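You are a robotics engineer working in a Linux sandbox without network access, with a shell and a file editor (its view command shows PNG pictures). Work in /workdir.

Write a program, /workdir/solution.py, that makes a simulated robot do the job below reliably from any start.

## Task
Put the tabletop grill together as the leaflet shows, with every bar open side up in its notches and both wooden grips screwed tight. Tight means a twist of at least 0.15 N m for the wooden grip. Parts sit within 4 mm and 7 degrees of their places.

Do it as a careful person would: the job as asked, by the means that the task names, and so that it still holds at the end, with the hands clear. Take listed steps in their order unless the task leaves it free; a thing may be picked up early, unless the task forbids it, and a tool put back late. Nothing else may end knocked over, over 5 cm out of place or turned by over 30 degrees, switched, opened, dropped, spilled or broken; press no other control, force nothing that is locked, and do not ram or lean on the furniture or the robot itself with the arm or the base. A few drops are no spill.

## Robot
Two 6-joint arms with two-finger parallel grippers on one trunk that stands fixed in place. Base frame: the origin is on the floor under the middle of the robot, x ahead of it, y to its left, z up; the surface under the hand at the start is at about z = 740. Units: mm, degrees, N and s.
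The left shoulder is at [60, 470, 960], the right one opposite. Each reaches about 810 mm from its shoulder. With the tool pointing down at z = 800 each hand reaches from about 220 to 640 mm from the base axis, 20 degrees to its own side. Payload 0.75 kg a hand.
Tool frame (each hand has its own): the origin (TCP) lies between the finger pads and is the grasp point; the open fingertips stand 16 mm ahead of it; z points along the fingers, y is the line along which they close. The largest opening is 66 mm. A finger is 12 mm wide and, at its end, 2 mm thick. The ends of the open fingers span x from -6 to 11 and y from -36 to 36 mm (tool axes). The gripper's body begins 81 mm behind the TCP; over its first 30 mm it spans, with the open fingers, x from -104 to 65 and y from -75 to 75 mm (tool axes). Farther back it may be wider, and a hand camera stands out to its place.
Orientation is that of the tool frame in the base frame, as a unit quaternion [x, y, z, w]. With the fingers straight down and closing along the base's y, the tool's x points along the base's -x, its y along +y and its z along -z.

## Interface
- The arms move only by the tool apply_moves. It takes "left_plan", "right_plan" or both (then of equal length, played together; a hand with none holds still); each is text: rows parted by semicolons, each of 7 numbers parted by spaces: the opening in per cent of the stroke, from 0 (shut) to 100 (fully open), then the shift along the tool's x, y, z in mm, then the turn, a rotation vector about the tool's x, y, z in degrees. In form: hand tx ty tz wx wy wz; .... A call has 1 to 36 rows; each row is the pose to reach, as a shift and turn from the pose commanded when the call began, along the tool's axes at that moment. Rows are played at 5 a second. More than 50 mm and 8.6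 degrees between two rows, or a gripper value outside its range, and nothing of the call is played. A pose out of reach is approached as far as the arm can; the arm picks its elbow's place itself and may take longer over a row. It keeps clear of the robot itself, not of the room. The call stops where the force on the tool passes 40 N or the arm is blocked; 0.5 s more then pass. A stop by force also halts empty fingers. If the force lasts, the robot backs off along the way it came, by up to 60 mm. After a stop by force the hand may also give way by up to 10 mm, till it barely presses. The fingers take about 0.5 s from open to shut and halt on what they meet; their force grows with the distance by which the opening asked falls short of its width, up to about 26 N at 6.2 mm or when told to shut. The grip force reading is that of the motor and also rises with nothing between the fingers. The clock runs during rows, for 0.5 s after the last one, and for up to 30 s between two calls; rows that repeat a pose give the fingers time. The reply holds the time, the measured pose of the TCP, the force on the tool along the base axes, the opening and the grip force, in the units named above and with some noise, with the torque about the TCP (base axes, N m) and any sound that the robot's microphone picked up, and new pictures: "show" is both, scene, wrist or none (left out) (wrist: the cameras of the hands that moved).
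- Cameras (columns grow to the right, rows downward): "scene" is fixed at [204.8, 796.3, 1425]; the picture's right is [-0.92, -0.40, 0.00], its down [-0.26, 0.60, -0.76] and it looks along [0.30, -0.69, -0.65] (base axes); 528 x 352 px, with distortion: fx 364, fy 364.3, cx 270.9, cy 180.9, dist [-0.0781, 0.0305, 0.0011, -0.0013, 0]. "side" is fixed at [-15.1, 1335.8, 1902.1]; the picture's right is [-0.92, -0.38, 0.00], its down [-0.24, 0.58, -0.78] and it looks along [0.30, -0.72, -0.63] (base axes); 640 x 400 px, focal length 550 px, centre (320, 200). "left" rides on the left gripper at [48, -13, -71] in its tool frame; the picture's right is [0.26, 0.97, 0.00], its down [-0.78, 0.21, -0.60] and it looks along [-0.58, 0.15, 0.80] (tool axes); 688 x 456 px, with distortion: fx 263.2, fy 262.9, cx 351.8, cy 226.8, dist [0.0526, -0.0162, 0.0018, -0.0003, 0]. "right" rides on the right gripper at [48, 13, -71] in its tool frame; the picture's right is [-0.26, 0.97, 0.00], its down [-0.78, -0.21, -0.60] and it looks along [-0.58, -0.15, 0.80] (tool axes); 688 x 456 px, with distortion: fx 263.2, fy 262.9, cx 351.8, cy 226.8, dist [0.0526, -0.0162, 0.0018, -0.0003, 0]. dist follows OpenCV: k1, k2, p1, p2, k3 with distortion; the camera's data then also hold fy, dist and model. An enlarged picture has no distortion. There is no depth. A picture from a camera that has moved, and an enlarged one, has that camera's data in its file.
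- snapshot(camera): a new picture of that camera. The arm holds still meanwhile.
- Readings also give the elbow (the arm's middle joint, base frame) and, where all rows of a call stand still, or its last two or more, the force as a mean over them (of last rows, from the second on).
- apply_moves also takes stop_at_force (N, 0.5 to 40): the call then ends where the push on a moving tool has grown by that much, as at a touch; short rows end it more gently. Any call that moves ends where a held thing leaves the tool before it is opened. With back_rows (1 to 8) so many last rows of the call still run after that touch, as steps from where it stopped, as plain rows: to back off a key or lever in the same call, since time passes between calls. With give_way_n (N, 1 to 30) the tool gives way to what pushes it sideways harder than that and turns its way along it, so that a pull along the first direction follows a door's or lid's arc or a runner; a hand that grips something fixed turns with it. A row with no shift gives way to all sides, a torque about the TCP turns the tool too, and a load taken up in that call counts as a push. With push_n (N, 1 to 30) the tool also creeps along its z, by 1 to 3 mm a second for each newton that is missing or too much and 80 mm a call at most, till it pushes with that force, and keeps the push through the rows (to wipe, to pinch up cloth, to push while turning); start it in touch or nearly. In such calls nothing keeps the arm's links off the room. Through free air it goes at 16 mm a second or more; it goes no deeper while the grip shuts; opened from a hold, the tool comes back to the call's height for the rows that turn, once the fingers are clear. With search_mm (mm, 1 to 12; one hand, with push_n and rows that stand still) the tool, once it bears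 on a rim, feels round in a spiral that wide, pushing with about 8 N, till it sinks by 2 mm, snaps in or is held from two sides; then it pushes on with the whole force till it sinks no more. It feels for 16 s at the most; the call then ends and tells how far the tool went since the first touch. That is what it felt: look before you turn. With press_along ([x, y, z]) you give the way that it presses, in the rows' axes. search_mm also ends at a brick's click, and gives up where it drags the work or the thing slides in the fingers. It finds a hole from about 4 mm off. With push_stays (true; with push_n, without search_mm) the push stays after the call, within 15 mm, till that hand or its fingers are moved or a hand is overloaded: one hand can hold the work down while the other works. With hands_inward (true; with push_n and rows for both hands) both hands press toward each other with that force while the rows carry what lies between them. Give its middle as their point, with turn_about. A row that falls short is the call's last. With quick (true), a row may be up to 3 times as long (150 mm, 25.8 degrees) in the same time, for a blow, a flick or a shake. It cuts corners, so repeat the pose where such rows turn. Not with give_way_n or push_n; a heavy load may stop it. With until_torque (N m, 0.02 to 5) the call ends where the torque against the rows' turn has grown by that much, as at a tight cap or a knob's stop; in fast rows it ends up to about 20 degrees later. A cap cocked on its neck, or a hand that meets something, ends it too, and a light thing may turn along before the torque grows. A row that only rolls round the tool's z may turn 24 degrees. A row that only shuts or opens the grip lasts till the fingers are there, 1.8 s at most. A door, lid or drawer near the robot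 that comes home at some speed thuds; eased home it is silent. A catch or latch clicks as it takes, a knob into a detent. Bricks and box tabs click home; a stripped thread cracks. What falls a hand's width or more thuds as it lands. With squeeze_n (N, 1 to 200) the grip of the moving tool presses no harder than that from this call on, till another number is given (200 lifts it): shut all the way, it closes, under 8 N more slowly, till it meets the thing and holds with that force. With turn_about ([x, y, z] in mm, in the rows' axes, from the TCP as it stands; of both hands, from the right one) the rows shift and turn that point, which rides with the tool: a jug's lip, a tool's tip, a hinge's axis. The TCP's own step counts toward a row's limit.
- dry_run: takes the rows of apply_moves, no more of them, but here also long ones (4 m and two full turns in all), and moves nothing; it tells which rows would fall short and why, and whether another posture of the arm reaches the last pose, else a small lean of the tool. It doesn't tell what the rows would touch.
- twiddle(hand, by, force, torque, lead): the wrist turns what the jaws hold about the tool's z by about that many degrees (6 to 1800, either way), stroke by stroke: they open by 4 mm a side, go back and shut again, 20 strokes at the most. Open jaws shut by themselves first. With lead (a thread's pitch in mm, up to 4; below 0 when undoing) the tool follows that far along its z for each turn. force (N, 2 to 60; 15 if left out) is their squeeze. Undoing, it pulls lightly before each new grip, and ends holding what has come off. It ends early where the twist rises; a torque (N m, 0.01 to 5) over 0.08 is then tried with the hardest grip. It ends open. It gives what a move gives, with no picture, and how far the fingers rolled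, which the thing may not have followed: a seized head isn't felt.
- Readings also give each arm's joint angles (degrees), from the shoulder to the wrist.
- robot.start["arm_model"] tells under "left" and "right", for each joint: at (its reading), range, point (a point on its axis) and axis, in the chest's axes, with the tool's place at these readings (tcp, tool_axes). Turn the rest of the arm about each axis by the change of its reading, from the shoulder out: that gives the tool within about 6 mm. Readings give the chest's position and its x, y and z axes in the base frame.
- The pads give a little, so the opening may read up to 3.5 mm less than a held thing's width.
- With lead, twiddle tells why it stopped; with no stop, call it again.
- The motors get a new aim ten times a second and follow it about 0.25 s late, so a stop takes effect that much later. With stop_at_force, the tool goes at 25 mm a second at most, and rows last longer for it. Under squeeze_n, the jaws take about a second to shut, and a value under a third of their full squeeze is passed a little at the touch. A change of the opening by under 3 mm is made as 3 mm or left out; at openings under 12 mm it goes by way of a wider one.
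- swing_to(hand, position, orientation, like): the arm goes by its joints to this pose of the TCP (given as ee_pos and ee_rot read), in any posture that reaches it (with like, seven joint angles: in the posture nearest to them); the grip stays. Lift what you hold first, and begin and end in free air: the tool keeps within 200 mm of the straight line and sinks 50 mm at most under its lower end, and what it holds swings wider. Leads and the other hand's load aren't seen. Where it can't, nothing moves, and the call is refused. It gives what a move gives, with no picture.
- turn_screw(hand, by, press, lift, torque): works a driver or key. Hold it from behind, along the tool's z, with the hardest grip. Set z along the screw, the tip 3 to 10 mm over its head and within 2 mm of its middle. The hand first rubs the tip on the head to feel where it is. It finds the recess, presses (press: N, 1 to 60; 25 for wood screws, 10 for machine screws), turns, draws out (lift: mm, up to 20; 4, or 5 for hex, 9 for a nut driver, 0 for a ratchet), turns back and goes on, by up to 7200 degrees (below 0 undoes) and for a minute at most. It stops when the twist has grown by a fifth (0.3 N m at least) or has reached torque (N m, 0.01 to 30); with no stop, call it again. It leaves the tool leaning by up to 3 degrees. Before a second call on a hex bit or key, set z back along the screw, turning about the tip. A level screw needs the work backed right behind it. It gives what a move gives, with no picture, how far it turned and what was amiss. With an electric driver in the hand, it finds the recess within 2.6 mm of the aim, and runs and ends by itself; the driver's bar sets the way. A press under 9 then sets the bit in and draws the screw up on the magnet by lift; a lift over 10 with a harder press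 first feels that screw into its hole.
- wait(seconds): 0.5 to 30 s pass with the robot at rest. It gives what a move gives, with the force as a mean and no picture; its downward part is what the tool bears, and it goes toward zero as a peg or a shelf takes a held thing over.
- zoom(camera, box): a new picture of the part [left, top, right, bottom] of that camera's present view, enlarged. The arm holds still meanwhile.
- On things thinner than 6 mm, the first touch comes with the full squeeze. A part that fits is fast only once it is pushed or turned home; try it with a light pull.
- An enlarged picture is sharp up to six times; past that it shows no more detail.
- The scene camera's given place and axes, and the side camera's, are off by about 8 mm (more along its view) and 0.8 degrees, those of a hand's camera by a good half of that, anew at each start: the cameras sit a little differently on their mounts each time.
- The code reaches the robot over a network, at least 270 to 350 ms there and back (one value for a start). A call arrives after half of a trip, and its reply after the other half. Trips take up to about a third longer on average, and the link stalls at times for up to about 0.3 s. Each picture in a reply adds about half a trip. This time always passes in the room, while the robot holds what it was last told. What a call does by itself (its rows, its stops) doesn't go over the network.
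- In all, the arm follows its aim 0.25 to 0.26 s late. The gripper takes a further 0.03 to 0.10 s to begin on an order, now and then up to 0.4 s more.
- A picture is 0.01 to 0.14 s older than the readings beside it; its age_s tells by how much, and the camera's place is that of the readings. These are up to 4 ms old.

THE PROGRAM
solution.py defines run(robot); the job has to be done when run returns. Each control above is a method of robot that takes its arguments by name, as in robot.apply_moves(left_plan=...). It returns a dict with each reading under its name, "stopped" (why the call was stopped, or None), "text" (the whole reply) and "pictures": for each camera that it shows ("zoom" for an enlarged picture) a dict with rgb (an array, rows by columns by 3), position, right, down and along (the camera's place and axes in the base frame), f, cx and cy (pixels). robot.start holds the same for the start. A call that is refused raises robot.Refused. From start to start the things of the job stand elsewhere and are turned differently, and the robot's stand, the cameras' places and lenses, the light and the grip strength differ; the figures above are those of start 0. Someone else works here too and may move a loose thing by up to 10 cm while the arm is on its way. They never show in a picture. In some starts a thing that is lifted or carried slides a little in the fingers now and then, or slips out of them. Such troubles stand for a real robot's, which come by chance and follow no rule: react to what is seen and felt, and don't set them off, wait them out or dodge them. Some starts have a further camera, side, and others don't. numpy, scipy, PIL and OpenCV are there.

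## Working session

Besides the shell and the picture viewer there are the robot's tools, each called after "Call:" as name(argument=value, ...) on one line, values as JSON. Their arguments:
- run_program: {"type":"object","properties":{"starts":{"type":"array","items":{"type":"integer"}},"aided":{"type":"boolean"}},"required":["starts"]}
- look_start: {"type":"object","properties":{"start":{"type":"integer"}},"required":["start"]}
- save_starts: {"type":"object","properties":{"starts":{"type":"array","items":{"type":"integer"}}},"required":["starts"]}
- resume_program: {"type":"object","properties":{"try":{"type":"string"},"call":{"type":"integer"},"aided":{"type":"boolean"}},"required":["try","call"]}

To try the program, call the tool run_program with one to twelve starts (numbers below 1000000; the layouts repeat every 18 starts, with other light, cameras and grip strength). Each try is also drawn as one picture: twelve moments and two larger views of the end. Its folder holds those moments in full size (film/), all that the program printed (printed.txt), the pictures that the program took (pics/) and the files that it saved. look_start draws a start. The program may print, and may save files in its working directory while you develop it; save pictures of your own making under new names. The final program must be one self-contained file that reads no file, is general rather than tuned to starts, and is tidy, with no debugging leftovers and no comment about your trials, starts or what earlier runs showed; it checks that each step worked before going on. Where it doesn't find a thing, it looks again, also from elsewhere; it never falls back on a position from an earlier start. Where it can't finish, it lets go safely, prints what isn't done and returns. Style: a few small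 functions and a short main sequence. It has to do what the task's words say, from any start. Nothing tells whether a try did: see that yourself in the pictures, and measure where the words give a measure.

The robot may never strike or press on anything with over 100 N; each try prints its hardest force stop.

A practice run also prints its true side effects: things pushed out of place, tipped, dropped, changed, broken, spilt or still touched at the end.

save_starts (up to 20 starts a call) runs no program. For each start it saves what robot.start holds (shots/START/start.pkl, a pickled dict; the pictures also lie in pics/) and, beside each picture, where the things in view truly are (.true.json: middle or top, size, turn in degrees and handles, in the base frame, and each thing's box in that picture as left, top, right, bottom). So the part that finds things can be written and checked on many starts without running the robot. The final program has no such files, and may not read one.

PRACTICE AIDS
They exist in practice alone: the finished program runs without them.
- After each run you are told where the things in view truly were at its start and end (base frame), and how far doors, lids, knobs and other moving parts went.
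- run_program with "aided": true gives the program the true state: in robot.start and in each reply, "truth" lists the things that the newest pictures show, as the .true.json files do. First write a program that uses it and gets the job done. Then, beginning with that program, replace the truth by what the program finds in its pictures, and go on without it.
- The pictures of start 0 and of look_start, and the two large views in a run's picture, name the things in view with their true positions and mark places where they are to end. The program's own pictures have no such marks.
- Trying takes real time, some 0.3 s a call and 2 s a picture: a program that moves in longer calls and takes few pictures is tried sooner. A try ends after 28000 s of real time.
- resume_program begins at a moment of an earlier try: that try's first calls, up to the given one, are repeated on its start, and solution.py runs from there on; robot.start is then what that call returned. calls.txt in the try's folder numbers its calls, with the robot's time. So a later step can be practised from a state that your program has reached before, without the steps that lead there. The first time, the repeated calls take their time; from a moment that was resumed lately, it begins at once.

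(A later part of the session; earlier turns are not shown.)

```bash
cd /workdir; cat dev/vis0.py dev/fb0.py dev/parts0.py dev/fing.py dev/mk.sh dev/mont.py summ.py
```

```text
from lib0 import *
def prism(poly,lo,hi,axis=2,smooth=False):
    poly=np.array(poly,float); n=len(poly); o=[i for i in range(3) if i!=axis]
    def lift(q,w):
        X=np.zeros((len(q),3)); X[:,o]=q; X[:,axis]=w; return X
    d=np.roll(poly,-1,0)-poly; N=np.c_[d[:,1],-d[:,0]]/np.linalg.norm(d,axis=1)[:,None]
    N*=np.sign(((poly-poly.mean(0))*N).sum(1))[:,None]
    N=lift(N,0); A=lift(poly,lo); B=lift(poly,hi); e=np.eye(3)[axis]
    planes=np.r_[np.c_[N,(N*A).sum(1)],[np.r_[-e,-lo],np.r_[e,hi]]]
    edges=[]
    for i in range(n):
        j=(i+1)%n
        edges+=[(A[i],A[j],N[i],-e,0),(B[i],B[j],N[i],e,0),(A[i],B[i],N[i],N[i-1],smooth)]
    return planes,edges
def box(x0,x1,y0,y1,z0,z1): return prism([(x0,y0),(x1,y0),(x1,y1),(x0,y1)],z0,z1)
def circle(x,y,r,n=24): a=np.arange(n)*2*np.pi/n; return np.c_[x+r*np.cos(a),y+r*np.sin(a)]
def disc(x,y,r,z0,z1,n=24): return prism(circle(x,y,r,n),z0,z1,2,True)
def rim(x,y,r,z):
    P=np.c_[circle(x,y,r),np.full(24,z)]; up=np.array([0,0,1.])
    return None,[(P[i-1],P[i],up,-unit(np.r_[P[i,:2]-[x,y],0]),2) for i in range(24)]
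class Shape:
    def __init__(s,parts,step=4,like=None):
        sol=[p for p,e in parts if p is not None]
        s.planes=np.concatenate(sol); s.starts=np.cumsum([0]+[len(p) for p in sol[:-1]])
        E=[e for p,es in parts for e in es]
        s.counts=like.counts if like else [max(1,int(round(np.linalg.norm(e[1]-e[0])/step))) for e in E]
        idx=np.repeat(np.arange(len(E)),s.counts); t=np.concatenate([(np.arange(n)+.5)/n for n in s.counts])[:,None]
        A,B,n1,n2,kind=[np.array([e[k] for e in E],float)[idx] for k in range(5)]
        P=A+(B-A)*t; D=(B-A)/np.linalg.norm(B-A,axis=1)[:,None]
        if like: keep=like.keep
        else:
            keep=(kind==2)|~(s.inside(P+.2*(n1+n2))&True)
            u=np.cross(D,n1); u*=np.sign((u*n2).sum(1))[:,None]; w=np.cross(D,n2); w*=np.sign((w*n1).sum(1))[:,None]
            fa=s.inside(P+.3*u-.1*n1)&~s.inside(P+.3*u+.1*n1); fb=s.inside(P+.3*w-.1*n2)&~s.inside(P+.3*w+.1*n2)
            ca=s.inside(P-.3*u+.1*n1); cb=s.inside(P-.3*w+.1*n2)
            keep=(kind==2)|~((ca&cb)|fa|fb)
        s.keep=keep; s.P,s.D,s.n1,s.n2,s.kind,s.idx=[a[keep] for a in(P,D,n1,n2,kind,idx)]
    def depth(s,P): return np.maximum.reduceat(P@s.planes[:,:3].T-s.planes[:,3],s.starts,axis=1).min(1)
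    def inside(s,P): return s.depth(P)<0
    def hides(s,P,eye,grow=-.12):
        a=P@s.planes[:,:3].T-s.planes[:,3]-grow; b=(eye-P)@s.planes[:,:3].T
        b[abs(b)<1e-9]=1e-9; t=-a/b
        t0=np.maximum.reduceat(np.where(b<0,t,0),s.starts,axis=1); t1=np.minimum.reduceat(np.where(b>0,t,1),s.starts,axis=1)
        return (np.maximum(t0,0)<np.minimum(t1,1)).any(1)
    def seen(s,eye):
        v=eye-s.P; ok=(s.kind!=1)|((v*s.n1).sum(1)*(v*s.n2).sum(1)<0)
        i=np.flatnonzero(ok); return i[~s.hides(s.P[i],eye)]
def ap(T,P): return P@T[:3,:3].T+T[:3,3]
class Pic:
    def __init__(s,p):
        s.p=p; s.rgb=p['rgb']; s.T=campose(p); s.T[:3,:3]=Rot.from_matrix(s.T[:3,:3]).as_matrix(); s.f=np.array([p['f'],p.get('fy',p['f'])]); s.c=np.array([p['cx'],p['cy']])
        if 'dist' in p:
            K=np.array([[s.f[0],0,s.c[0]],[0,s.f[1],s.c[1]],[0,0,1]]); s.rgb=cv2.undistort(s.rgb,K,np.array(p['dist']))
        s.img=cv2.GaussianBlur(np.log(s.rgb.astype(np.float32)+25),(0,0),.8); s.size=np.array(s.rgb.shape[1::-1])
    def px(s,X): return s.f*X[...,:2]/X[...,2:]+s.c
    def edges(s,X,D,R):
        u=s.px(X); d=s.px(X+.1*D)-u; d/=np.linalg.norm(d,axis=1)[:,None]+1e-12; n=np.c_[-d[:,1],d[:,0]]
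        k=np.arange(-R-1,R+2)
        prof=0
        for t in(-3,-1.5,0,1.5,3):
            g=(u[:,None]+n[:,None]*k[None,:,None]+t*d[:,None]).astype(np.float32)
            prof=prof+cv2.remap(s.img,g[...,0],g[...,1],cv2.INTER_LINEAR,borderMode=cv2.BORDER_REPLICATE)/5
        G=np.linalg.norm(prof[:,2:]-prof[:,:-2],axis=2)
        pk=(G[:,1:-1]>=G[:,:-2])&(G[:,1:-1]>G[:,2:]); kk=k[2:-2]
        sc=np.minimum(G[:,1:-1],.35)*pk*np.exp(-.5*(kk/(.5*R))**2); j=sc.argmax(1); i=np.arange(len(j))
        a,b,c=G[i,j],G[i,j+1],G[i,j+2]; off=kk[j]+np.clip(.5*(a-c)/(a-2*b+c-1e-9),-.5,.5)
        w=np.clip((b-.025)/.1,0,1)*pk[i,j]
        return u+n*off[:,None],n,off,w
def finger_mask(pic,X,h,width=66):
    Xt=ap(cam_in_tool(h),X); return FING(width).hides(Xt,cam_in_tool(h)[:3,3],4)
_F={}
def FING(w):
    if w not in _F:
        from scipy.spatial import ConvexHull
        parts=[]
        for s in(1,-1):
            V=[(x,s*(w/2+y),z) for z,x0,x1,y0,y1 in[(16,-4,8,0,2),(-20,-12,18,2,16),(-50,-20,32,5,28),(-81,-22,24,5,30)] for x in(x0,x1) for y in(y0,y1)]
            e=ConvexHull(V).equations; parts.append((np.c_[e[:,:3],-e[:,3]],box(0,1,0,1,0,1)[1]))
        _F[w]=Shape(parts)
    return _F[w]
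def visible(pic,sh,M,others=(),width=66):
    eye=inv(M)[:3,3]; i=sh.seen(eye); X=ap(M,sh.P[i]); u=pic.px(X)
    ok=(X[:,2]>10)&(u>4).all(1)&(u<pic.size-5).all(1); i=i[ok]; X=X[ok]
    if pic.p.get('cam') in SIGN and len(i): ok=~finger_mask(pic,X,pic.p['cam'],width); i=i[ok]; X=X[ok]
    for o,Mo in others:
        ok=~o.hides(ap(inv(Mo),X),inv(Mo)[:3,3]); i=i[ok]; X=X[ok]
    return i
def refine(pic,sh,M,radii=(24,16,12,8,6,4,3),others=(),width=66):
    for R in radii:
        i=visible(pic,sh,M,others,width)
        if len(i)<10: return M,0
        for it in range(2):
            X=ap(M,sh.P[i]); q,n,off,w0=pic.edges(X,sh.D[i]@M[:3,:3].T,R); c=X.mean(0)
            for k in range(4):
                X=ap(M,sh.P[i]); r=((q-pic.px(X))*n).sum(1); w=w0/(1+(r/(.25*R))**2)**2 if k else w0/(1+(r/(.6*R))**2)
                g=np.c_[n*pic.f/X[:,2:],-((n*pic.f*X[:,:2]).sum(1))/X[:,2]**2]; J=np.c_[np.cross(X-c,g),g]
                e=np.linalg.solve(J.T@(J*w[:,None])+np.diag([2e4]*3+[.3]*3),J.T@(w*r))
                Q=Rot.from_rotvec(e[:3]).as_matrix(); M=pose(Q,c-Q@c+e[3:])@M
    return M,float(np.mean(w0*(abs(off)<1.5)))
def draw(pic,items,gain=1.6,width=66):
    im=np.ascontiguousarray((255*(pic.rgb/255.)**(1/gain)).astype(np.uint8))
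    for k,(sh,M) in enumerate(items):
        i=visible(pic,sh,M,[o for j,o in enumerate(items) if j!=k],width)
        for u in pic.px(ap(M,sh.P[i])): cv2.circle(im,tuple(np.round(u*16).astype(int)),16,[(0,255,0),(0,255,255),(255,0,255)][k%3],-1,cv2.LINE_AA,4)
    return im
def load(f): return Pic(pickle.load(open(f+'.pkl','rb')))
def montage(ims,cols=2,sc=1,path='/workdir/pics/m.png'):
    ims=[cv2.resize(i,None,fx=sc,fy=sc,interpolation=cv2.INTER_AREA) for i in ims]
    H=max(i.shape[0] for i in ims);W=max(i.shape[1] for i in ims); m=np.zeros((H*((len(ims)+cols-1)//cols),W*cols,3),np.uint8)
    for k,i in enumerate(ims): m[k//cols*H:,k%cols*W:][:i.shape[0],:i.shape[1]]=i
    Image.fromarray(m).save(path)
def shapefit(make,P,views,free=None,radii=(8,5,4,3,3),prior=.3):
    """views: list of [pic, M]; refines the shape's parameters and each M"""
    P=dict(P); free=free or list(P); P0=dict(P)
    for R in radii:
        sh=make(P); dP=[(make({**P,k:P[k]+.05},like=sh).P-sh.P)/.05 for k in free]; nP=len(free)
        obs=[]
        for v in views:
            pic,M=v[:2]; i=visible(pic,sh,M,*v[2:]); X=ap(M,sh.P[i])
            if len(i)<5: obs.append(None); continue
            q,n,off,w=pic.edges(X,sh.D[i]@M[:3,:3].T,R)
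            g=np.c_[n*pic.f/X[:,2:],-((n*pic.f*X[:,:2]).sum(1))/X[:,2]**2]; c=X.mean(0)
            obs.append((np.c_[np.array([((d[i]@M[:3,:3].T)*g).sum(1) for d in dP]).T,np.cross(X-c,g),g],off,w,c))
        N=nP+6*len(views); e=np.zeros(N)
        for it in range(6):
            H=np.diag([prior]*nP+([100.]*3+[.01]*3)*len(views)); b=np.zeros(N); b[:nP]=prior*np.array([P0[k]-P[k] for k in free])
            for k,o in enumerate(obs):
                if o is None: continue
                J,off,w0,c=o; id=np.r_[np.arange(nP),nP+6*k+np.arange(6)]; r=off-J@e[id]; w=w0/(1+(r/(R*(.6 if it==0 else .3)))**2)**2
                H[np.ix_(id,id)]+=J.T@(J*w[:,None]); b[id]+=J.T@(w*off)
            e=np.linalg.solve(H,b)
        for j,k in enumerate(free): P[k]+=e[j]
        for k,o in enumerate(obs):
            if o is None: continue
            x=e[nP+6*k:][:6]; Q=Rot.from_rotvec(x[:3]).as_matrix(); views[k][1]=pose(Q,o[3]-Q@o[3]+x[3:])@views[k][1]
    print({k:round(float(v),1) for k,v in P.items()}); print('scores',[round(float(np.mean(o[2]*(abs(o[1])<1.5))),2) for o in obs if o])
    return P
def response(pic,sc,spread=1):
    im=cv2.resize(pic.img,None,fx=1/sc,fy=1/sc,interpolation=cv2.INTER_AREA)
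    gx=cv2.Sobel(im,cv2.CV_32F,1,0)/4; gy=cv2.Sobel(im,cv2.CV_32F,0,1)/4
    a=(gx*gx-gy*gy).sum(2); b=(2*gx*gy).sum(2); m=np.hypot(a,b)+1e-9; w=np.clip((np.sqrt(m)-.03)/.2,0,1)
    out=[]
    for k in range(12):
        r=w*(np.cos(k*np.pi/6)*a+np.sin(k*np.pi/6)*b)/m
        out.append(cv2.GaussianBlur(r.astype(np.float32),(0,0),spread))
    return np.array(out)
def coarse(pic,sh,M,reach=40,sc=3,rolls=(-6,-4,-2,0,2,4,6),scales=(.94,.97,1,1.03,1.06),top=3):
    Rm=response(pic,sc); n=int(reach/sc); Rm=np.pad(Rm,((0,0),(3*n,3*n),(3*n,3*n))); out=[]
    i=visible(pic,sh,M); i=i[::max(1,len(i)//300)]; c=ap(M,sh.P[i]).mean(0); sy,sx=np.mgrid[-n:n+1,-n:n+1]
    for ro in rolls:
      for s in scales:
        Q=Rot.from_rotvec(unit(c)*ro,degrees=True).as_matrix(); M1=pose(Q,c*s-Q@c)@M
        X=ap(M1,sh.P[i]); u=pic.px(X); d=pic.px(X+sh.D[i]@M1[:3,:3].T)-u; k=np.round(np.arctan2(d[:,0],-d[:,1])*12/np.pi).astype(int)%12
        v=np.round((u+.5)/sc-.5).astype(int)+3*n; v=np.clip(v,n,np.array(Rm.shape[:0:-1])-n-1)
        S=Rm[k[:,None,None],v[:,1,None,None]+sy,v[:,0,None,None]+sx].mean(0); j=S.argmax()
        r=(pic.px(c)+sc*np.array([sx.flat[j],sy.flat[j]])-pic.c)/pic.f
        out.append((S.flat[j],pose(Rot.align_vectors([np.r_[r,1]],[c])[0].as_matrix())@M1))
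    out.sort(key=lambda o:-o[0])
    return max((refine(pic,sh,m,(8,6,4,3)) for s,m in out[:top]),key=lambda o:o[1])
from vis0 import *
FB=dict(hx=190,hy=102.5,zb=20,bx=123,yf=-51.5,yb=91.5,t=3,zw=95,zs=80,z0=47,zf=50,yr=-78,zr=28,ro=21,ri=18,xs=170,ys=0,rs=4,zst=29,rx=40,ry0=-20.5,ry1=61.5,rt=1.5,rz=56,rX=90,rya=1,ryb=39,s1=-30,s2=70,sw=2.5,ch=3,k0=93,k1=110.5,ke=107,ko=-82,ko2=-79,kz=76,kf=79,kt=86,ki=-54.5,lx=121,lx0=107,ly=-49,ly0=-35,zt=95,z00=0)
def firebox(P,like=None):
    g=type('o',(),P); parts=[box(-g.hx,g.hx,-g.hy,g.hy,g.z00,g.zb),box(-g.bx,g.bx,g.yf,g.yb,g.z0,g.zf),
      box(-g.bx+g.t,g.bx-g.t,g.yf,g.yf+g.t,g.zf,g.zw),box(-g.bx+g.t,g.bx-g.t,g.yb-g.t,g.yb,g.zf,g.zw),disc(0,g.yr,g.ro,g.zb,g.zr),rim(0,g.yr,g.ri,g.zr),
      box(-g.rx,g.rx,g.ry0-g.rt,g.ry0+g.rt,g.zf,g.rz),box(-g.rx,g.rx,g.ry1-g.rt,g.ry1+g.rt,g.zf,g.rz)]
    for s in(1,-1):
        def X(a,b): return sorted((s*a,s*b))
        parts+=[box(*X(g.bx-g.t,g.bx),g.yf,g.yb,g.zf,g.zs),disc(s*g.xs,g.ys,g.rs,g.zb,g.zst,12),box(*X(g.rX-g.rt,g.rX+g.rt),g.rya,g.ryb,g.zf,g.rz),
          box(*X(g.k0,g.k1),g.ko,g.yf,g.kz,g.kf),box(*X(g.k0,g.k1),g.ko,g.ko2,g.kf,g.kt),box(*X(g.k0,g.k1),g.ki,g.yf,g.kf,g.kt),box(*X(g.ke,g.k1),g.ko2,g.ki,g.kf,g.kt),
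          box(*X(g.lx0,g.lx),g.ly,g.ly0,g.zb,g.z0),box(*X(g.lx0,g.lx),g.yf+g.yb-g.ly0,g.yf+g.yb-g.ly,g.zb,g.z0)]
        for a,b in((g.yf,g.s1-g.sw),(g.s1+g.sw,g.s2-g.sw),(g.s2+g.sw,g.yb)):
            parts.append(prism([(a,g.zs),(b,g.zs),(b,g.zt-g.ch),(b-g.ch,g.zt),(a+g.ch,g.zt),(a,g.zt-g.ch)],*X(g.bx-g.t,g.bx),0))
    return Shape(parts,4,like)
from vis0 import *
def se3(e): e=np.array(e,float); return pose(Rot.from_rotvec(e[:3],degrees=True).as_matrix(),e[3:6])
CAL={'left':([-1.32,0.61,-0.38,1.54,1.77,4.28],[-0.43,0.06,-0.06,-1.97,-1.71,-10.88]),'right':([1.41,-0.88,1.26,-1.83,-3.52,-0.1],[-0.29,-0.06,-0.09,2.57,0.94,-1.36])}
def truecam(p):
    h=p.p['cam']; C=cam_in_tool(h); return fk(h,ik(h,p.T@inv(C))+CAL[h][0])@C@se3(CAL[h][1])
def mv(parts,d):
    d=np.array(d,float); return [(None if p is None else np.c_[p[:,:3],p[:,3]+p[:,:3]@d],[(a+d,b+d,*r) for a,b,*r in e]) for p,e in parts]
def tray(x,y,h,t): return [box(-x,x,-y,y,0,t),box(-x,x,-y,-y+t,t,h),box(-x,x,y-t,y,t,h),box(-x,-x+t,-y+t,y-t,t,h),box(x-t,x,-y+t,y-t,t,h)]
def bearer(g):
    o=[box(-g.kx,g.kx,-2,2,0,g.kz),box(-130,130,-2,2,g.kz,g.vz)]
    for k in range(-4,4):
        a,b=g.pit*k,g.pit*(k+1)
        L=[(a,g.vz),(a+g.v1,g.z1),(a+g.v2,37)] if k>-4 else [(-130,g.vz),(-130,37)]
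        R=[(b,g.vz),(b-g.v1,g.z1),(b-g.v2,37)] if k<3 else [(130,g.vz),(130,37)]
        o.append(prism(L+R[::-1],-2,2,1))
    return o
PB=dict(px=85,py=37.5,ph=18,pt=2,fx=15,fy=3,fh=38,gh=17,gt=1.2,kx=118,kz=8,vz=27,v1=6,z1=33,v2=11,pit=30,cr=17,ci=14,wr=14,wr2=11,wz=14,wz2=47,wr3=10.5,kx0=70,kx1=90,kw=8,kh=12,ki=2.5,
  pX=-60,pY=-64,gX=0,gY=14,b1X=0,b1Y=56,b2X=0,b2Y=94,cX=68,cY=-60,w1X=125,w1Y=-35,w2X=125,w2Y=-85,hx=160,hy=112.5,bt=8)
def board(P,like=None):
    g=type('o',(),P); o=[box(-g.hx,g.hx,-g.hy,g.hy,-g.bt,0)]
    o+=mv(tray(g.px,g.py,g.ph,g.pt)+[box(-g.fx,g.fx,-g.fy,g.fy,g.pt,g.fh)],[g.pX,g.pY,0])+mv(tray(105,11,g.gh,g.gt),[g.gX,g.gY,0])
    for X,Y in((g.b1X,g.b1Y),(g.b2X,g.b2Y)):
        o+=mv(bearer(g)+[box(*sorted((s*g.kx0,s*g.kx1)),*sorted((t*g.ki,t*g.kw)),0,g.kh) for s in(1,-1) for t in(1,-1)],[X,Y,0])
    o+=[disc(g.cX,g.cY,g.cr,0,34),rim(g.cX,g.cY,g.ci,34)]
    for X,Y in((g.w1X,g.w1Y),(g.w2X,g.w2Y)): o+=[disc(X,Y,g.wr2,0,g.wz),disc(X,Y,g.wr,g.wz,g.wz2)]
    return Shape(o,4,like)
PR=dict(L=88,w=8,t=1.5,zv=9,top=32,z0=12,pit=30,hx=105,hy=112.5,bt=8,rx=60,rw=5,ry=106,rz=22)
def rack(P,like=None):
    g=type('o',(),P); o=[box(-g.hx,g.hx,-g.hy,g.hy,0,g.bt)]+[box(s*g.rx-g.rw,s*g.rx+g.rw,-g.ry,g.ry,g.bt,g.rz-10) for s in(1,-1)]
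    zv=g.z0+g.zv
    for k in range(-3,4):
        for s in(1,-1):
            o+=mv([prism([(0,g.z0),(s*g.w,zv),(s*(g.w-g.t),zv+.4*g.t),(0,g.z0+1.4*g.t)],-g.L,g.L,0),prism([(s*g.w,zv),(s*g.w,g.top),(s*(g.w-g.t),g.top),(s*(g.w-g.t),zv+.4*g.t)],-g.L,g.L,0)],[0,k*g.pit,0])
    return Shape(o,4,like)
if __name__=='__main__':
    D='../runs/005_start12/'
    for make,P,F,names,fix in((board,PB,pose(p=[400,-245,748]),['p%d'%i for i in range(6)],('hx','b1X','b1Y')),(rack,PR,pose(rot('z',-26),[418,432,740]),['b0','b1','b2'],('top','L'))):
        sh=make(P); views=[]
        for n in names:
            w,z=load(D+n),load(D+n+'z'); M=inv(truecam(w))@F; views+=[[w,M],[z,M.copy()]]
        montage([draw(p,[(sh,M)]) for p,M in views[1::2]],path=f'/workdir/pics/{make.__name__}.png',cols=2 if make is board else 3,sc=1 if make is board else .7)
from vis0 import *
import glob
from scipy.optimize import least_squares
def se3(e): return pose(Rot.from_rotvec(e[:3],degrees=True).as_matrix(),e[3:6])
sets=[('008_start11','left',[-0.51,-0.1,0.16,-7.74,0.43,10.2]),('008_start11','right',[-0.65,0.56,0.22,3.67,-0.54,-8.11]),('008_start12','left',[-0.43,0.06,-0.06,-1.97,-1.71,-10.88]),('008_start12','right',[-0.29,-0.06,-0.09,2.57,0.94,-1.36])]
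pts=[{('A',-1):(279,139),('B',-1):(276,170),('C',-1):(254,184),('A',1):(477,190),('B',1):(462,213),('C',1):(493,237),('K',1):(660,370)},
{('A',-1):(257,197),('B',-1):(267,216),('C',-1):(246,238),('E',-1):(200,435),('A',1):(420,156),('B',1):(423,179),('C',1):(438,192),('E',1):(543,399),('K',-1):(155,330),('G',-1):(222,432),('G',1):(540,410),('S',-1):(140,281)},
{('A',-1):(276,162),('B',-1):(275,183),('C',-1):(258,200),('E',-1):(156,402),('A',1):(439,202),('B',1):(428,220),('C',1):(447,241),('E',1):(490,434),('K',1):(532,333),('G',-1):(162,414),('G',1):(467,425),('S',1):(600,302),('S',-1):(80,195)},
{('A',-1):(258,192),('B',-1):(269,213),('C',-1):(247,233),('A',1):(432,148),('B',1):(434,170),('C',1):(453,185),('E',1):(582,416),('K',-1):(144,334),('G',1):(572,430)}]
del pts[1][('S',-1)]
pics=[]
for d,h,e in sets:
    ps=[pickle.load(open(f,'rb')) for f in sorted(glob.glob(f'../runs/{d}/{h}*.pkl'))]
    p=dict(ps[0]); p['rgb']=np.mean([q['rgb'] for q in ps],0).round().astype(np.uint8); p['cam']=None; pics.append(Pic(p))
N='ABCEKGS'; X0=np.array([[5,33,16],[-5,33,16],[0,34,0],[-10,38,-55],[15,36,-30],[-15,38,-58],[20,55,-35.]])
def res(x):
    X=x[:21].reshape(7,3); r=[(X-X0).ravel()*.01]
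    for k,(d,h,e) in enumerate(sets):
        y=x[21+7*k:][:7]; M=inv(pose(rot('z',y[6]))@cam_in_tool(h)@se3(e+y[:6])); r+=[y/[.1,.1,.1,.5,.5,.5,.45]]
        for (n,s),uv in pts[k].items(): r.append((pics[k].px(ap(M,X[N.index(n)]*[1,s,1]))-uv)/1.)
    return np.concatenate(r)
s=least_squares(res,np.r_[X0.ravel(),np.zeros(28)],loss='soft_l1'); X=s.x[:21].reshape(7,3)
print(dict(zip(N,X.round(1).tolist()))); print(s.x[21:].reshape(4,7)); print(np.percentile(abs(s.fun),[50,90,100]))
def fingers(P,like=None):
    E=[]; g=lambda n:np.array([P[n+a] for a in 'xyz']); up=np.array([0,0,1.])
    for s in(1,-1):
        for a,b,t0,t1 in(('A','B',.15,.85),('B','G',.03,.9),('C','E',.06,.9),('C','K',.1,.9),('T','S',.03,.85)):
            p,q=g(a)*[1,s,1],g(b)*[1,s,1]; E.append((p+(q-p)*t0,p+(q-p)*t1,up,np.array([1,0,0.]),2))
    return Shape([(None,E),(box(0,1,0,1,500,501)[0],[])],1.5,like)
P={n+a:X[i,j] for i,n in enumerate(N) for j,a in enumerate('xyz')}
P.update(Tx=P['Ax'],Ty=P['Ay']+1.5,Tz=P['Az'])
views=[[pics[k],inv(pose(rot('z',s.x[21+7*k+6]))@cam_in_tool(h)@se3(e+s.x[21+7*k:][:6]))] for k,(d,h,e) in enumerate(sets)]
M0=[v[1].copy() for v in views]
P=shapefit(fingers,P,views,radii=(6,4,3,3),prior=10)
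for v,m,(d,h,e) in zip(views,M0,sets):
    E=inv(cam_in_tool(h))@inv(v[1]); print(Rot.from_matrix(E[:3,:3]).as_rotvec(degrees=True),E[:3,3],e)
montage([draw(p,[(fingers(P),M)]) for p,M in views])
#!/bin/bash
cd /workdir/dev; cat "$@" > /workdir/solution.py
import sys
from PIL import Image
a=sys.argv[1:]; cols=int(a[0]); sc=float(a[1]); rot=False
if a[2]=='r': rot=True; a=a[1:]
ims=[Image.open(f).convert('RGB') for f in a[2:]]
W=int(max(i.size[0] for i in ims)*sc); H=int(max(i.size[1] for i in ims)*sc)
m=Image.new('RGB',(W*cols,H*((len(ims)+cols-1)//cols)))
for k,i in enumerate(ims):
    if rot: i=i.rotate(180)
    m.paste(i.resize((int(i.size[0]*sc),int(i.size[1]*sc)),Image.LANCZOS),((k%cols)*W,(k//cols)*H))
m.save('/workdir/pics/m.png')
import json,glob,pickle,sys
import numpy as np
for s in map(int,sys.argv[1:]):
    seen={}
    for f in glob.glob(f'shots/{s}/pics/*.true.json'):
        for t in json.load(open(f))['things']:
            seen[(t['name'],tuple(t['centre']))]=t
    st=pickle.load(open(f'shots/{s}/start.pkl','rb'))
    o=[]
    bars=[t for t in seen.values() if t['name']=='grill bar']
    for k in sorted(seen):
        t=seen[k]
        if t['name'] in('grill bar','grill bar board','grill parts board'): continue
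        o.append(f"{t['name'].split()[-1][:4]}({t['centre'][0]:.0f},{t['centre'][1]:.0f},{t['yaw']:.0f}{'T%d'%t['tilt'] if t['tilt'] else ''})")
    y=np.median([b['yaw'] for b in bars]); c=np.median([b['centre'] for b in bars],axis=0)
    odd=[(b['centre'],b['yaw'],b['tilt']) for b in bars if abs(b['yaw']-y)>1 or b['tilt']]
    print(s,len(st['pictures']),' '.join(o),'bars',len(bars),c,y,odd)
```

View /workdir/start0/pics/000_scene.png

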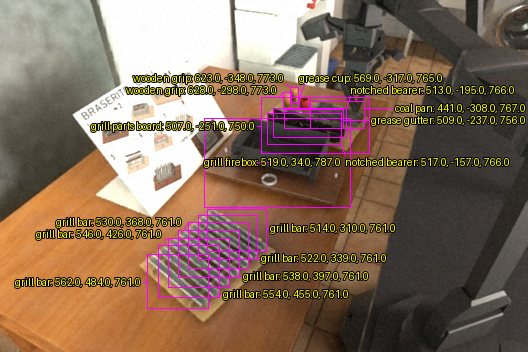

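View /workdir/start0/pics/000_side.png

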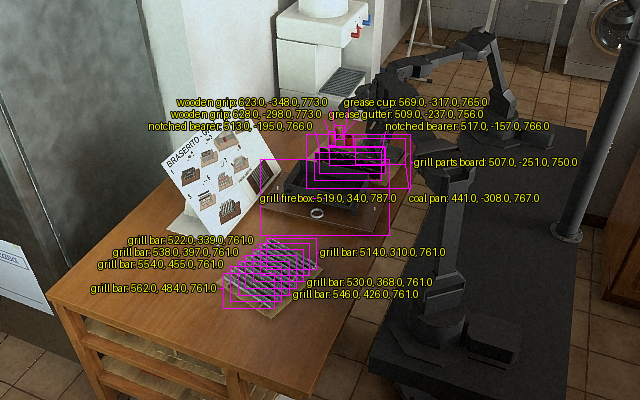

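```bash
cd /workdir; cat dev/t3.py dev/t6b.py dev/t8.py dev/e1.py; python summ.py 0 1 2 3 4 5 6 7 8 9 10 11 12 13 14 15 16 17; cat shots/3/pics/*right*.true.json | head -c 1500
```

```text
from fb0 import *
import glob,re
P=dict(FB,zb=17,bx=122,yf=-54.5,yb=89.5,z0=46,zf=50,yr=-78.5,zr=26,ro=20.8,ri=17.7,xs=168,rs=3,zst=29.5,ry0=-23,ry1=58,rz=57,rX=88,rya=-2.5,ryb=37.5,s1=-32.5,s2=67.5,sw=2.6,k0=90,k1=109.3,ke=106.5,ko=-85.3,ko2=-82.5,kz=75.3,kf=78.3,kt=85,ki=-57.5,lx=119,lx0=105,ly=-51.5,ly0=-37.5,z00=1.5)
sh=firebox(P); out={}
for d in('008_start11','008_start12'):
    F=pickle.load(open(f'../runs/{d}/F.pkl','rb'))
    for h in SIGN:
        o=[]
        for f in sorted(glob.glob(f'../runs/{d}/{h}*.pkl')):
            w=load(f[:-4]); M,s=coarse(w,sh,inv(w.T)@F); o.append((f,w.T,M,s,w.p['read']))
        out[d,h]=(F,o); print(d,h,np.round(sorted(x[3] for x in o)[:6],2))
pickle.dump(out,open('cal.pkl','wb'))
from fb0 import *
from plot import plot
exec(open('t3.py').read().split('out={}')[0].split('\n',2)[2])
sh=firebox(P); keep=sh.P[:,2]>17.5
for a in('P','D','n1','n2','kind','idx'): setattr(sh,a,getattr(sh,a)[keep])
out=pickle.load(open('cal.pkl','rb'))
def se3(e): return pose(Rot.from_rotvec(e[:3],degrees=True).as_matrix(),e[3:6])
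def log(T): return np.r_[Rot.from_matrix(T[:3,:3]).as_rotvec(degrees=True),T[:3,3]]
def rp(pic,M0,S0,radii):
    M=M0
    for R in radii:
        i=visible(pic,sh,M); X=ap(M,sh.P[i]); q,n,off,w0=pic.edges(X,sh.D[i]@M[:3,:3].T,R)
        for k in range(4):
            X=ap(M,sh.P[i]); r=((q-pic.px(X))*n).sum(1); w=w0/(1+(r/(.3*R))**2)**2/20
            g=np.c_[n*pic.f/X[:,2:],-((n*pic.f*X[:,:2]).sum(1))/X[:,2]**2]; J=np.c_[np.radians(np.cross(X,g)),g]
            H=J.T@(J*w[:,None]); e=np.linalg.solve(H+S0,J.T@(w*r)-S0@log(M@inv(M0))); M=se3(e)@M
    return M,H,np.linalg.solve(H+1e-4*S0,J.T@(w*r))
S=[]
for (d,h),(F,o) in out.items():
    C=cam_in_tool(h); pics=[load(x[0][:-4]) for x in o]
    Q0=np.array([ik(h,pose(Rot.from_quat(x[4][h+'_ee_rot']).as_matrix(),x[4][h+'_ee_pos'])) for x in o]); Q=np.array([ik(h,x[1]@inv(C)) for x in o]); print(np.median(Q-Q0,0),np.median(abs(Q-Q0),0)); print((Q-Q0)[[5,6,7,11,12,13]]) if h=='left' else 0
    obs=[(x[2],np.diag(1/np.array([.5]*3+[3]*3)**2)*(x[3]>.65)+1e-6*np.eye(6)) for x in o]
    x=np.zeros(18); pr=np.r_[[3]*6,.5,.5,.5,4,4,7,.01,.01,.5,.5,.5,.1]
    pred=lambda x,q: inv(fk(h,q+x[:6])@C@se3(x[6:12]))@F@se3(x[12:18])
    slack=np.diag(np.array([.2]*3+[.7]*3)**2)
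    for rnd in range(3):
        for it in range(4):
            A=np.diag(1/pr**2); b=-x/pr**2
            for q,(M,H) in zip(Q,obs):
                r=log(M@inv(pred(x,q))); J=np.array([(log(M@inv(pred(x+.01*e,q)))-r)/.01 for e in np.eye(18)]).T
                W=inv(inv(H)+slack); W/=1+r@W@r/15; A+=J.T@W@J; b-=J.T@W@r
            x+=np.linalg.solve(A,b)
        obs=[];D=[];Dq=[]
        for q,p in zip(Q,pics):
            M0=pred(x,q); M,H,e=rp(p,M0,inv(slack*4),(6,4,3,3)); obs.append((se3(e)@M,H+1e-6*np.eye(6)))
            D.append(log(inv(pose(p=[0,17,70]))@inv(M0)@M@pose(p=[0,17,70])))
            Dq.append(ik(h,F@se3(x[12:18])@inv(M)@inv(C@se3(x[6:12])))-q-x[:6])
    D=np.array(D);Dq=np.array(Dq); print(d,h,'rms',D.std(0),'max',abs(D).max(0),'\n    off',x[:6],'cam',x[6:12],'F',x[14:17])
    S+=[(f'{d} {h} j{j}',[(Q[:,j],Dq[:,j],'.')]) for j in(0,3,4,5)]
plot(S,'/workdir/pics/m.png',4,340,200)
from vis0 import *
import json,glob
ims=[]
for s in range(18):
    st=pickle.load(open(f'../shots/{s}/start.pkl','rb')); p=Pic(st['pictures']['scene'])
    k=4.; gx,gy=np.meshgrid(np.arange(1000,100,-k),np.arange(750,-750,-k),indexing='ij')
    u=p.px(ap(inv(p.T),np.dstack([gx,gy,gx*0+740]))).astype(np.float32)
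    im=cv2.remap(p.rgb,u[...,0],u[...,1],cv2.INTER_LINEAR); f=lambda x,y:(int((750-y)/k),int((1000-x)/k))
    for y in(470,-470): cv2.circle(im,f(60,y),int(595/k),(0,255,255),1)
    for x in(200,300,400): cv2.line(im,f(x,750),f(x,690),(255,255,255),1);cv2.line(im,f(x,-750),f(x,-690),(255,255,255),1)
    for g in glob.glob(f'../shots/{s}/pics/*.true.json'):
        for t in json.load(open(g))['things']:
            if 'firebox' in t['name'] or 'board' in t['name'] or 'leaf' in t['name']:
                T=pose(rot('z',t['yaw']),t['centre']); c=ap(T,np.array([[1,1,0],[1,-1,0],[-1,-1,0],[-1,1,0]])*t['size']/2)
                cv2.polylines(im,[np.array([f(*q[:2]) for q in c])],True,(0,255,0),1)
                if 'fire' in t['name']:
                    for q in ap(T,np.array([[168,0,0],[-168,0,0]])): cv2.circle(im,f(*q[:2]),2,(255,0,255),-1)
                if 'leaf' in t['name']: print(s,t)
    cv2.putText(im,str(s),(5,20),0,.7,(255,255,0),2); ims.append(im)
montage(ims,4)
def run(robot):
    d=Dev(robot); h='left'; C=cam_in_tool(h)
    T=toolpose(h,[480,200,950],10); d.swing(h,T); qc=ik(h,T); q0=qc.copy()
    def rd(n,r):
        s=f"{n} t={r.get('time')}"
        if h+'_ee_pos' in r: d.last=r; s+=f" tcp {ik(h,d.T(h))-q0}"
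        if h in r.get('pictures',{}): s+=f" cam {ik(h,campose(r['pictures'][h])@inv(C))-q0}"
        print(s)
    rd('swing',d.last)
    for k in range(2): rd('snap',robot.snapshot(camera=h)); rd('wait',robot.wait(seconds=1))
    rd('wait',robot.wait(seconds=1)); rd('wait',robot.wait(seconds=5)); rd('snap',robot.snapshot(camera=h))
    for s in(3,-3,-3,3):
        qn=qc+s; rd('move',d.rel(h,inv(fk(h,qc))@fk(h,qn),show='wrist')); qc=qn; q0=qn
        rd('snap',robot.snapshot(camera=h)); rd('wait',robot.wait(seconds=1)); rd('null',d.rel(h,np.eye(4),show='wrist'))
0 4 pan(441,-308,-6) cup(569,-317,-96) gutt(509,-237,-6) fire(519,34,-177) bear(513,-195,-6) bear(517,-157,-6) grip(623,-348,-96) grip(628,-298,-96) bars 7 [538. 397. 761.] -105.0 []
1 4 pan(281,-472,-1) cup(475,-441,38) gutt(442,-376,-177) fire(405,-66,-93) bear(400,-339,0) bear(400,-301,0) grip(525,-480,-90) grip(525,-430,-90) bars 7 [376. 275. 761.] -99.0 []
2 4 pan(362,-403,-161) cup(518,-355,-90) gutt(450,-281,0) fire(491,33,-93) bear(450,-239,0) bear(450,-201,0) grip(575,-330,-90) grip(577,-396,-155T90) bars 7 [441. 367. 761.] -90.0 []
3 4 pan(463,-353,139) cup(604,-310,-92) gutt(539,-234,-2) fire(616,85,-90) bear(540,-192,-2) bear(542,-154,-2) grip(661,-337,-92) grip(724,-276,169T90) bars 7 [513. 424. 761.] -97.0 [([500.0, 546.0, 755.0], 69.0, 6)]
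4 4 pan(346,-403,98) cup(439,-341,19) gutt(400,-281,0) fire(412,11,-24) bear(400,-239,0) bear(400,-201,0) grip(525,-380,-90) grip(544,-323,-116T90) bars 7 [403. 351. 761.] -119.0 []
5 4 pan(300,-304,36) cup(461,-295,4) gutt(406,-186,-1) fire(405,139,-91) bear(406,-144,-1) bear(407,-106,-1) grip(530,-286,-91) grip(530,-236,-91) bars 7 [455. 477. 761.] -96.0 []
6 4 pan(345,-414,-2) cup(473,-414,-92) gutt(408,-338,-2) fire(428,-60,6) bear(409,-296,-2) bear(410,-258,-2) grip(529,-441,-92) grip(531,-391,-92) bars 7 [323. 303. 761.] -93.0 []
7 4 pan(315,-328,-6) cup(468,-305,-90) gutt(400,-231,0) fire(424,80,175) bear(400,-189,0) bear(400,-151,0) grip(513,-353,-159T90) grip(525,-280,-90) bars 7 [351. 415. 761.] -81.0 []
8 4 pan(378,-321,-165) cup(518,-305,-90) gutt(450,-231,0) fire(515,81,-92) bear(450,-189,0) bear(450,-151,0) grip(566,-354,-161T90) grip(575,-280,-90) bars 7 [426. 428. 761.] -98.0 []
9 4 pan(330,-413,-2) cup(458,-413,-92) gutt(392,-337,-2) fire(415,-10,-90) bear(394,-295,-2) bear(395,-257,-2) grip(514,-440,-92) grip(516,-390,-92) bars 7 [460. 315. 761.] -87.0 [([499.0, 453.0, 746.0], -78.0, 62)]
10 4 pan(493,-321,3) cup(620,-310,-87) gutt(548,-240,3) fire(557,84,-91) bear(543,-160,3) bear(546,-198,3) grip(674,-348,135T90) grip(676,-281,-87) bars 7 [596. 421. 761.] -96.0 []
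11 4 pan(342,-360,-2) cup(470,-361,-92) gutt(405,-284,-2) fire(397,30,-90) bear(407,-242,-2) bear(408,-204,-2) grip(526,-388,-92) grip(528,-338,-92) bars 7 [340. 378. 761.] -79.0 []
12 4 pan(340,-309,0) cup(468,-305,-90) gutt(400,-231,0) fire(425,-5,179) bear(400,-189,0) bear(400,-151,0) grip(525,-330,-90) grip(525,-280,-90) bars 7 [418. 432. 761.] -116.0 []
13 4 pan(318,-466,3) cup(446,-457,-87) gutt(374,-386,3) fire(405,-68,-88) bear(371,-306,3) bear(372,-344,3) grip(504,-479,-87) grip(517,-408,139T90) bars 7 [352. 266. 761.] -83.0 []
14 4 pan(402,-448,-4) cup(522,-432,153) gutt(467,-374,-4) fire(465,-132,-178) bear(470,-332,-4) bear(473,-294,-4) grip(513,-492,-97T90) grip(589,-432,-94) bars 7 [401. 242. 761.] -113.0 []
15 4 pan(360,-444,177) cup(518,-408,-87) gutt(447,-337,3) fire(465,-10,-90) bear(443,-257,3) bear(445,-295,3) grip(574,-380,-87) grip(576,-475,172T97) bars 7 [448. 337. 761.] -99.0 [([555.0, 444.0, 752.0], 91.0, 2)]
16 4 pan(301,-395,-16) cup(469,-373,127) gutt(400,-281,0) fire(422,34,-88) bear(400,-239,0) bear(400,-201,0) grip(511,-527,81T90) grip(525,-330,-90) bars 7 [425. 378. 761.] -96.0 []
17 4 pan(354,-290,173) cup(517,-285,-73) gutt(457,-181,-3) fire(467,137,-91) bear(459,-139,-3) bear(461,-101,-3) grip(559,-414,-96T90) grip(579,-237,-93) bars 7 [406. 479. 761.] -77.0 []
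{"time_s": 0.0, "things": [{"name": "grill firebox", "centre": [616.0, 85.0, 787.0], "size": [380.0, 205.0, 95.0], "yaw": -90.0, "tilt": 0, "foot_top_z": [740.0, 835.0]}, {"name": "grill bar", "centre": [500.0, 546.0, 755.0], "size": [16.0, 176.0, 21.0], "yaw": 69.0, "tilt": 6, "foot_top_z": [736.0, 774.0]}, {"name": "grill bar", "centre": [523.0, 483.0, 761.0], "size": [16.0, 176.0, 21.0], "yaw": -97.0, "tilt": 0, "foot_top_z": [751.0, 772.0]}, {"name": "grill bar", "centre": [520.0, 453.0, 761.0], "size": [16.0, 176.0, 21.0], "yaw": -97.0, "tilt": 0, "foot_top_z": [751.0, 772.0]}, {"name": "grill bar", "centre": [516.0, 424.0, 761.0], "size": [16.0, 176.0, 21.0], "yaw": -97.0, "tilt": 0, "foot_top_z": [751.0, 772.0]}, {"name": "grill bar", "centre": [513.0, 394.0, 761.0], "size": [16.0, 176.0, 21.0], "yaw": -97.0, "tilt": 0, "foot_top_z": [751.0, 772.0]}, {"name": "grill bar", "centre": [509.0, 364.0, 761.0], "size": [16.0, 176.0, 21.0], "yaw": -97.0, "tilt": 0, "foot_top_z": [751.0, 772.0]}, {"name": "grill bar", "centre": [506.0, 334.0, 761.0], "size": [16.0, 176.0, 21.0], "yaw": -97.0, "tilt": 0, "foot_top_z": [751.0, 772.0]}, {"name": "notched bearer", "centre": [542.0, -154.0, 766.0], "size": [260.0, 4.0, 37.0], "yaw": -2.0, "tilt": 0, "foot_top_z": [748.0, 785.0]}, {"name": "notched bearer", "centre": [540.0, -192.0, 766.0], "size": [260.0, 4.0, 37.0], "yaw": -2.0, "tilt": 0, "foot_top_z": [748.0, 785.0], "box": [673, 144, 707, 201]}, {"name": "grease gutter", "centre
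```

```bash
cd /workdir; ls runs/005_start12 runs/007_start11 | head -80; python dev/mont.py 2 1 runs/005_start12/p0.png runs/005_start12/p2z.png runs/005_start12/b1.png runs/005_start12/b1z.png; cp pics/m.png pics/m1.png; python dev/mont.py 3 0.66 runs/008_start11/left3.png runs/008_start11/right10.png runs/008_start12/left20.png runs/008_start12/right5.png runs/005_start12/g0.png runs/005_start12/g2.png
```

```text
runs/005_start12:
b0.pkl
b0.png
b0z.pkl
b0z.png
b1.pkl
b1.png
b1z.pkl
b1z.png
b2.pkl
b2.png
b2z.pkl
b2z.png
calls.txt
closed.pkl
closed.png
film
film.png
g0.pkl
g0.png
g0z.pkl
g0z.png
g1.pkl
g1.png
g1z.pkl
g1z.png
g2z.pkl
g2z.png
g3z.pkl
g3z.png
p0.pkl
p0.png
p0z.pkl
p0z.png
p1.pkl
p1.png
p1z.pkl
p1z.png
p2.pkl
p2.png
p2z.pkl
p2z.png
p3.pkl
p3.png
p3z.pkl
p3z.png
p4.pkl
p4.png
p4z.pkl
p4z.png
p5.pkl
p5.png
p5z.pkl
p5z.png
pics
printed.txt
solution.py

runs/007_start11:
L0.pkl
L0.png
L0z.pkl
L0z.png
L1.pkl
L1.png
L1z.pkl
L1z.png
L2.pkl
L2.png
L2z.pkl
L2z.png
L3.pkl
L3.png
L3z.pkl
L3z.png
L4.pkl
L4.png
L4z.pkl
L4z.png
L5.pklTraceback (most recent call last):
  File "/workdir/dev/mont.py", line 5, in <module>
    ims=[Image.open(f).convert('RGB') for f in a[2:]]
         ~~~~~~~~~~^^^
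    fp = builtins.open(filename, "rb")
FileNotFoundError: [Errno 2] No such file or directory: 'runs/005_start12/g2.png'
```

View /workdir/pics/m1.png

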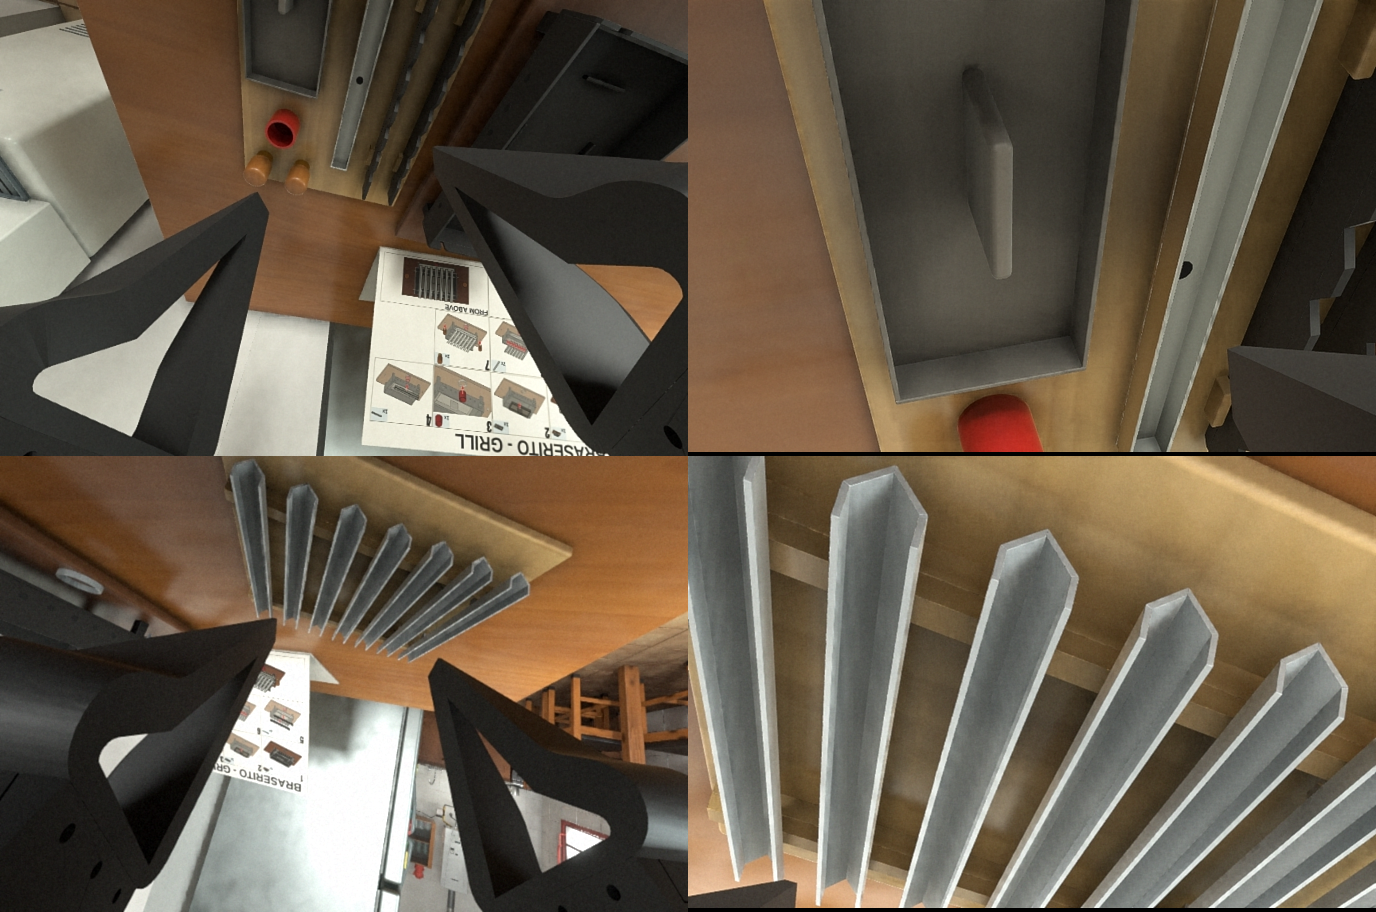

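```bash
cd /workdir; ls runs/008_start11 | head -12; python dev/mont.py 2 0.9 runs/007_start11/L1.png runs/007_start11/L1z.png runs/007_start11/R2.png runs/007_start11/R2z.png; cp pics/m.png pics/m1.png; python dev/mont.py 4 0.62 $(for s in 1 2 3 4 5 6 7 9 10 13 14 15; do ls shots/$s/pics/*scene.png; done)
```

```text
F.pkl
calls.txt
film
film.png
left0.pkl
left0.png
left1.pkl
left1.png
left10.pkl
left10.png
left11.pkl
left11.png
```

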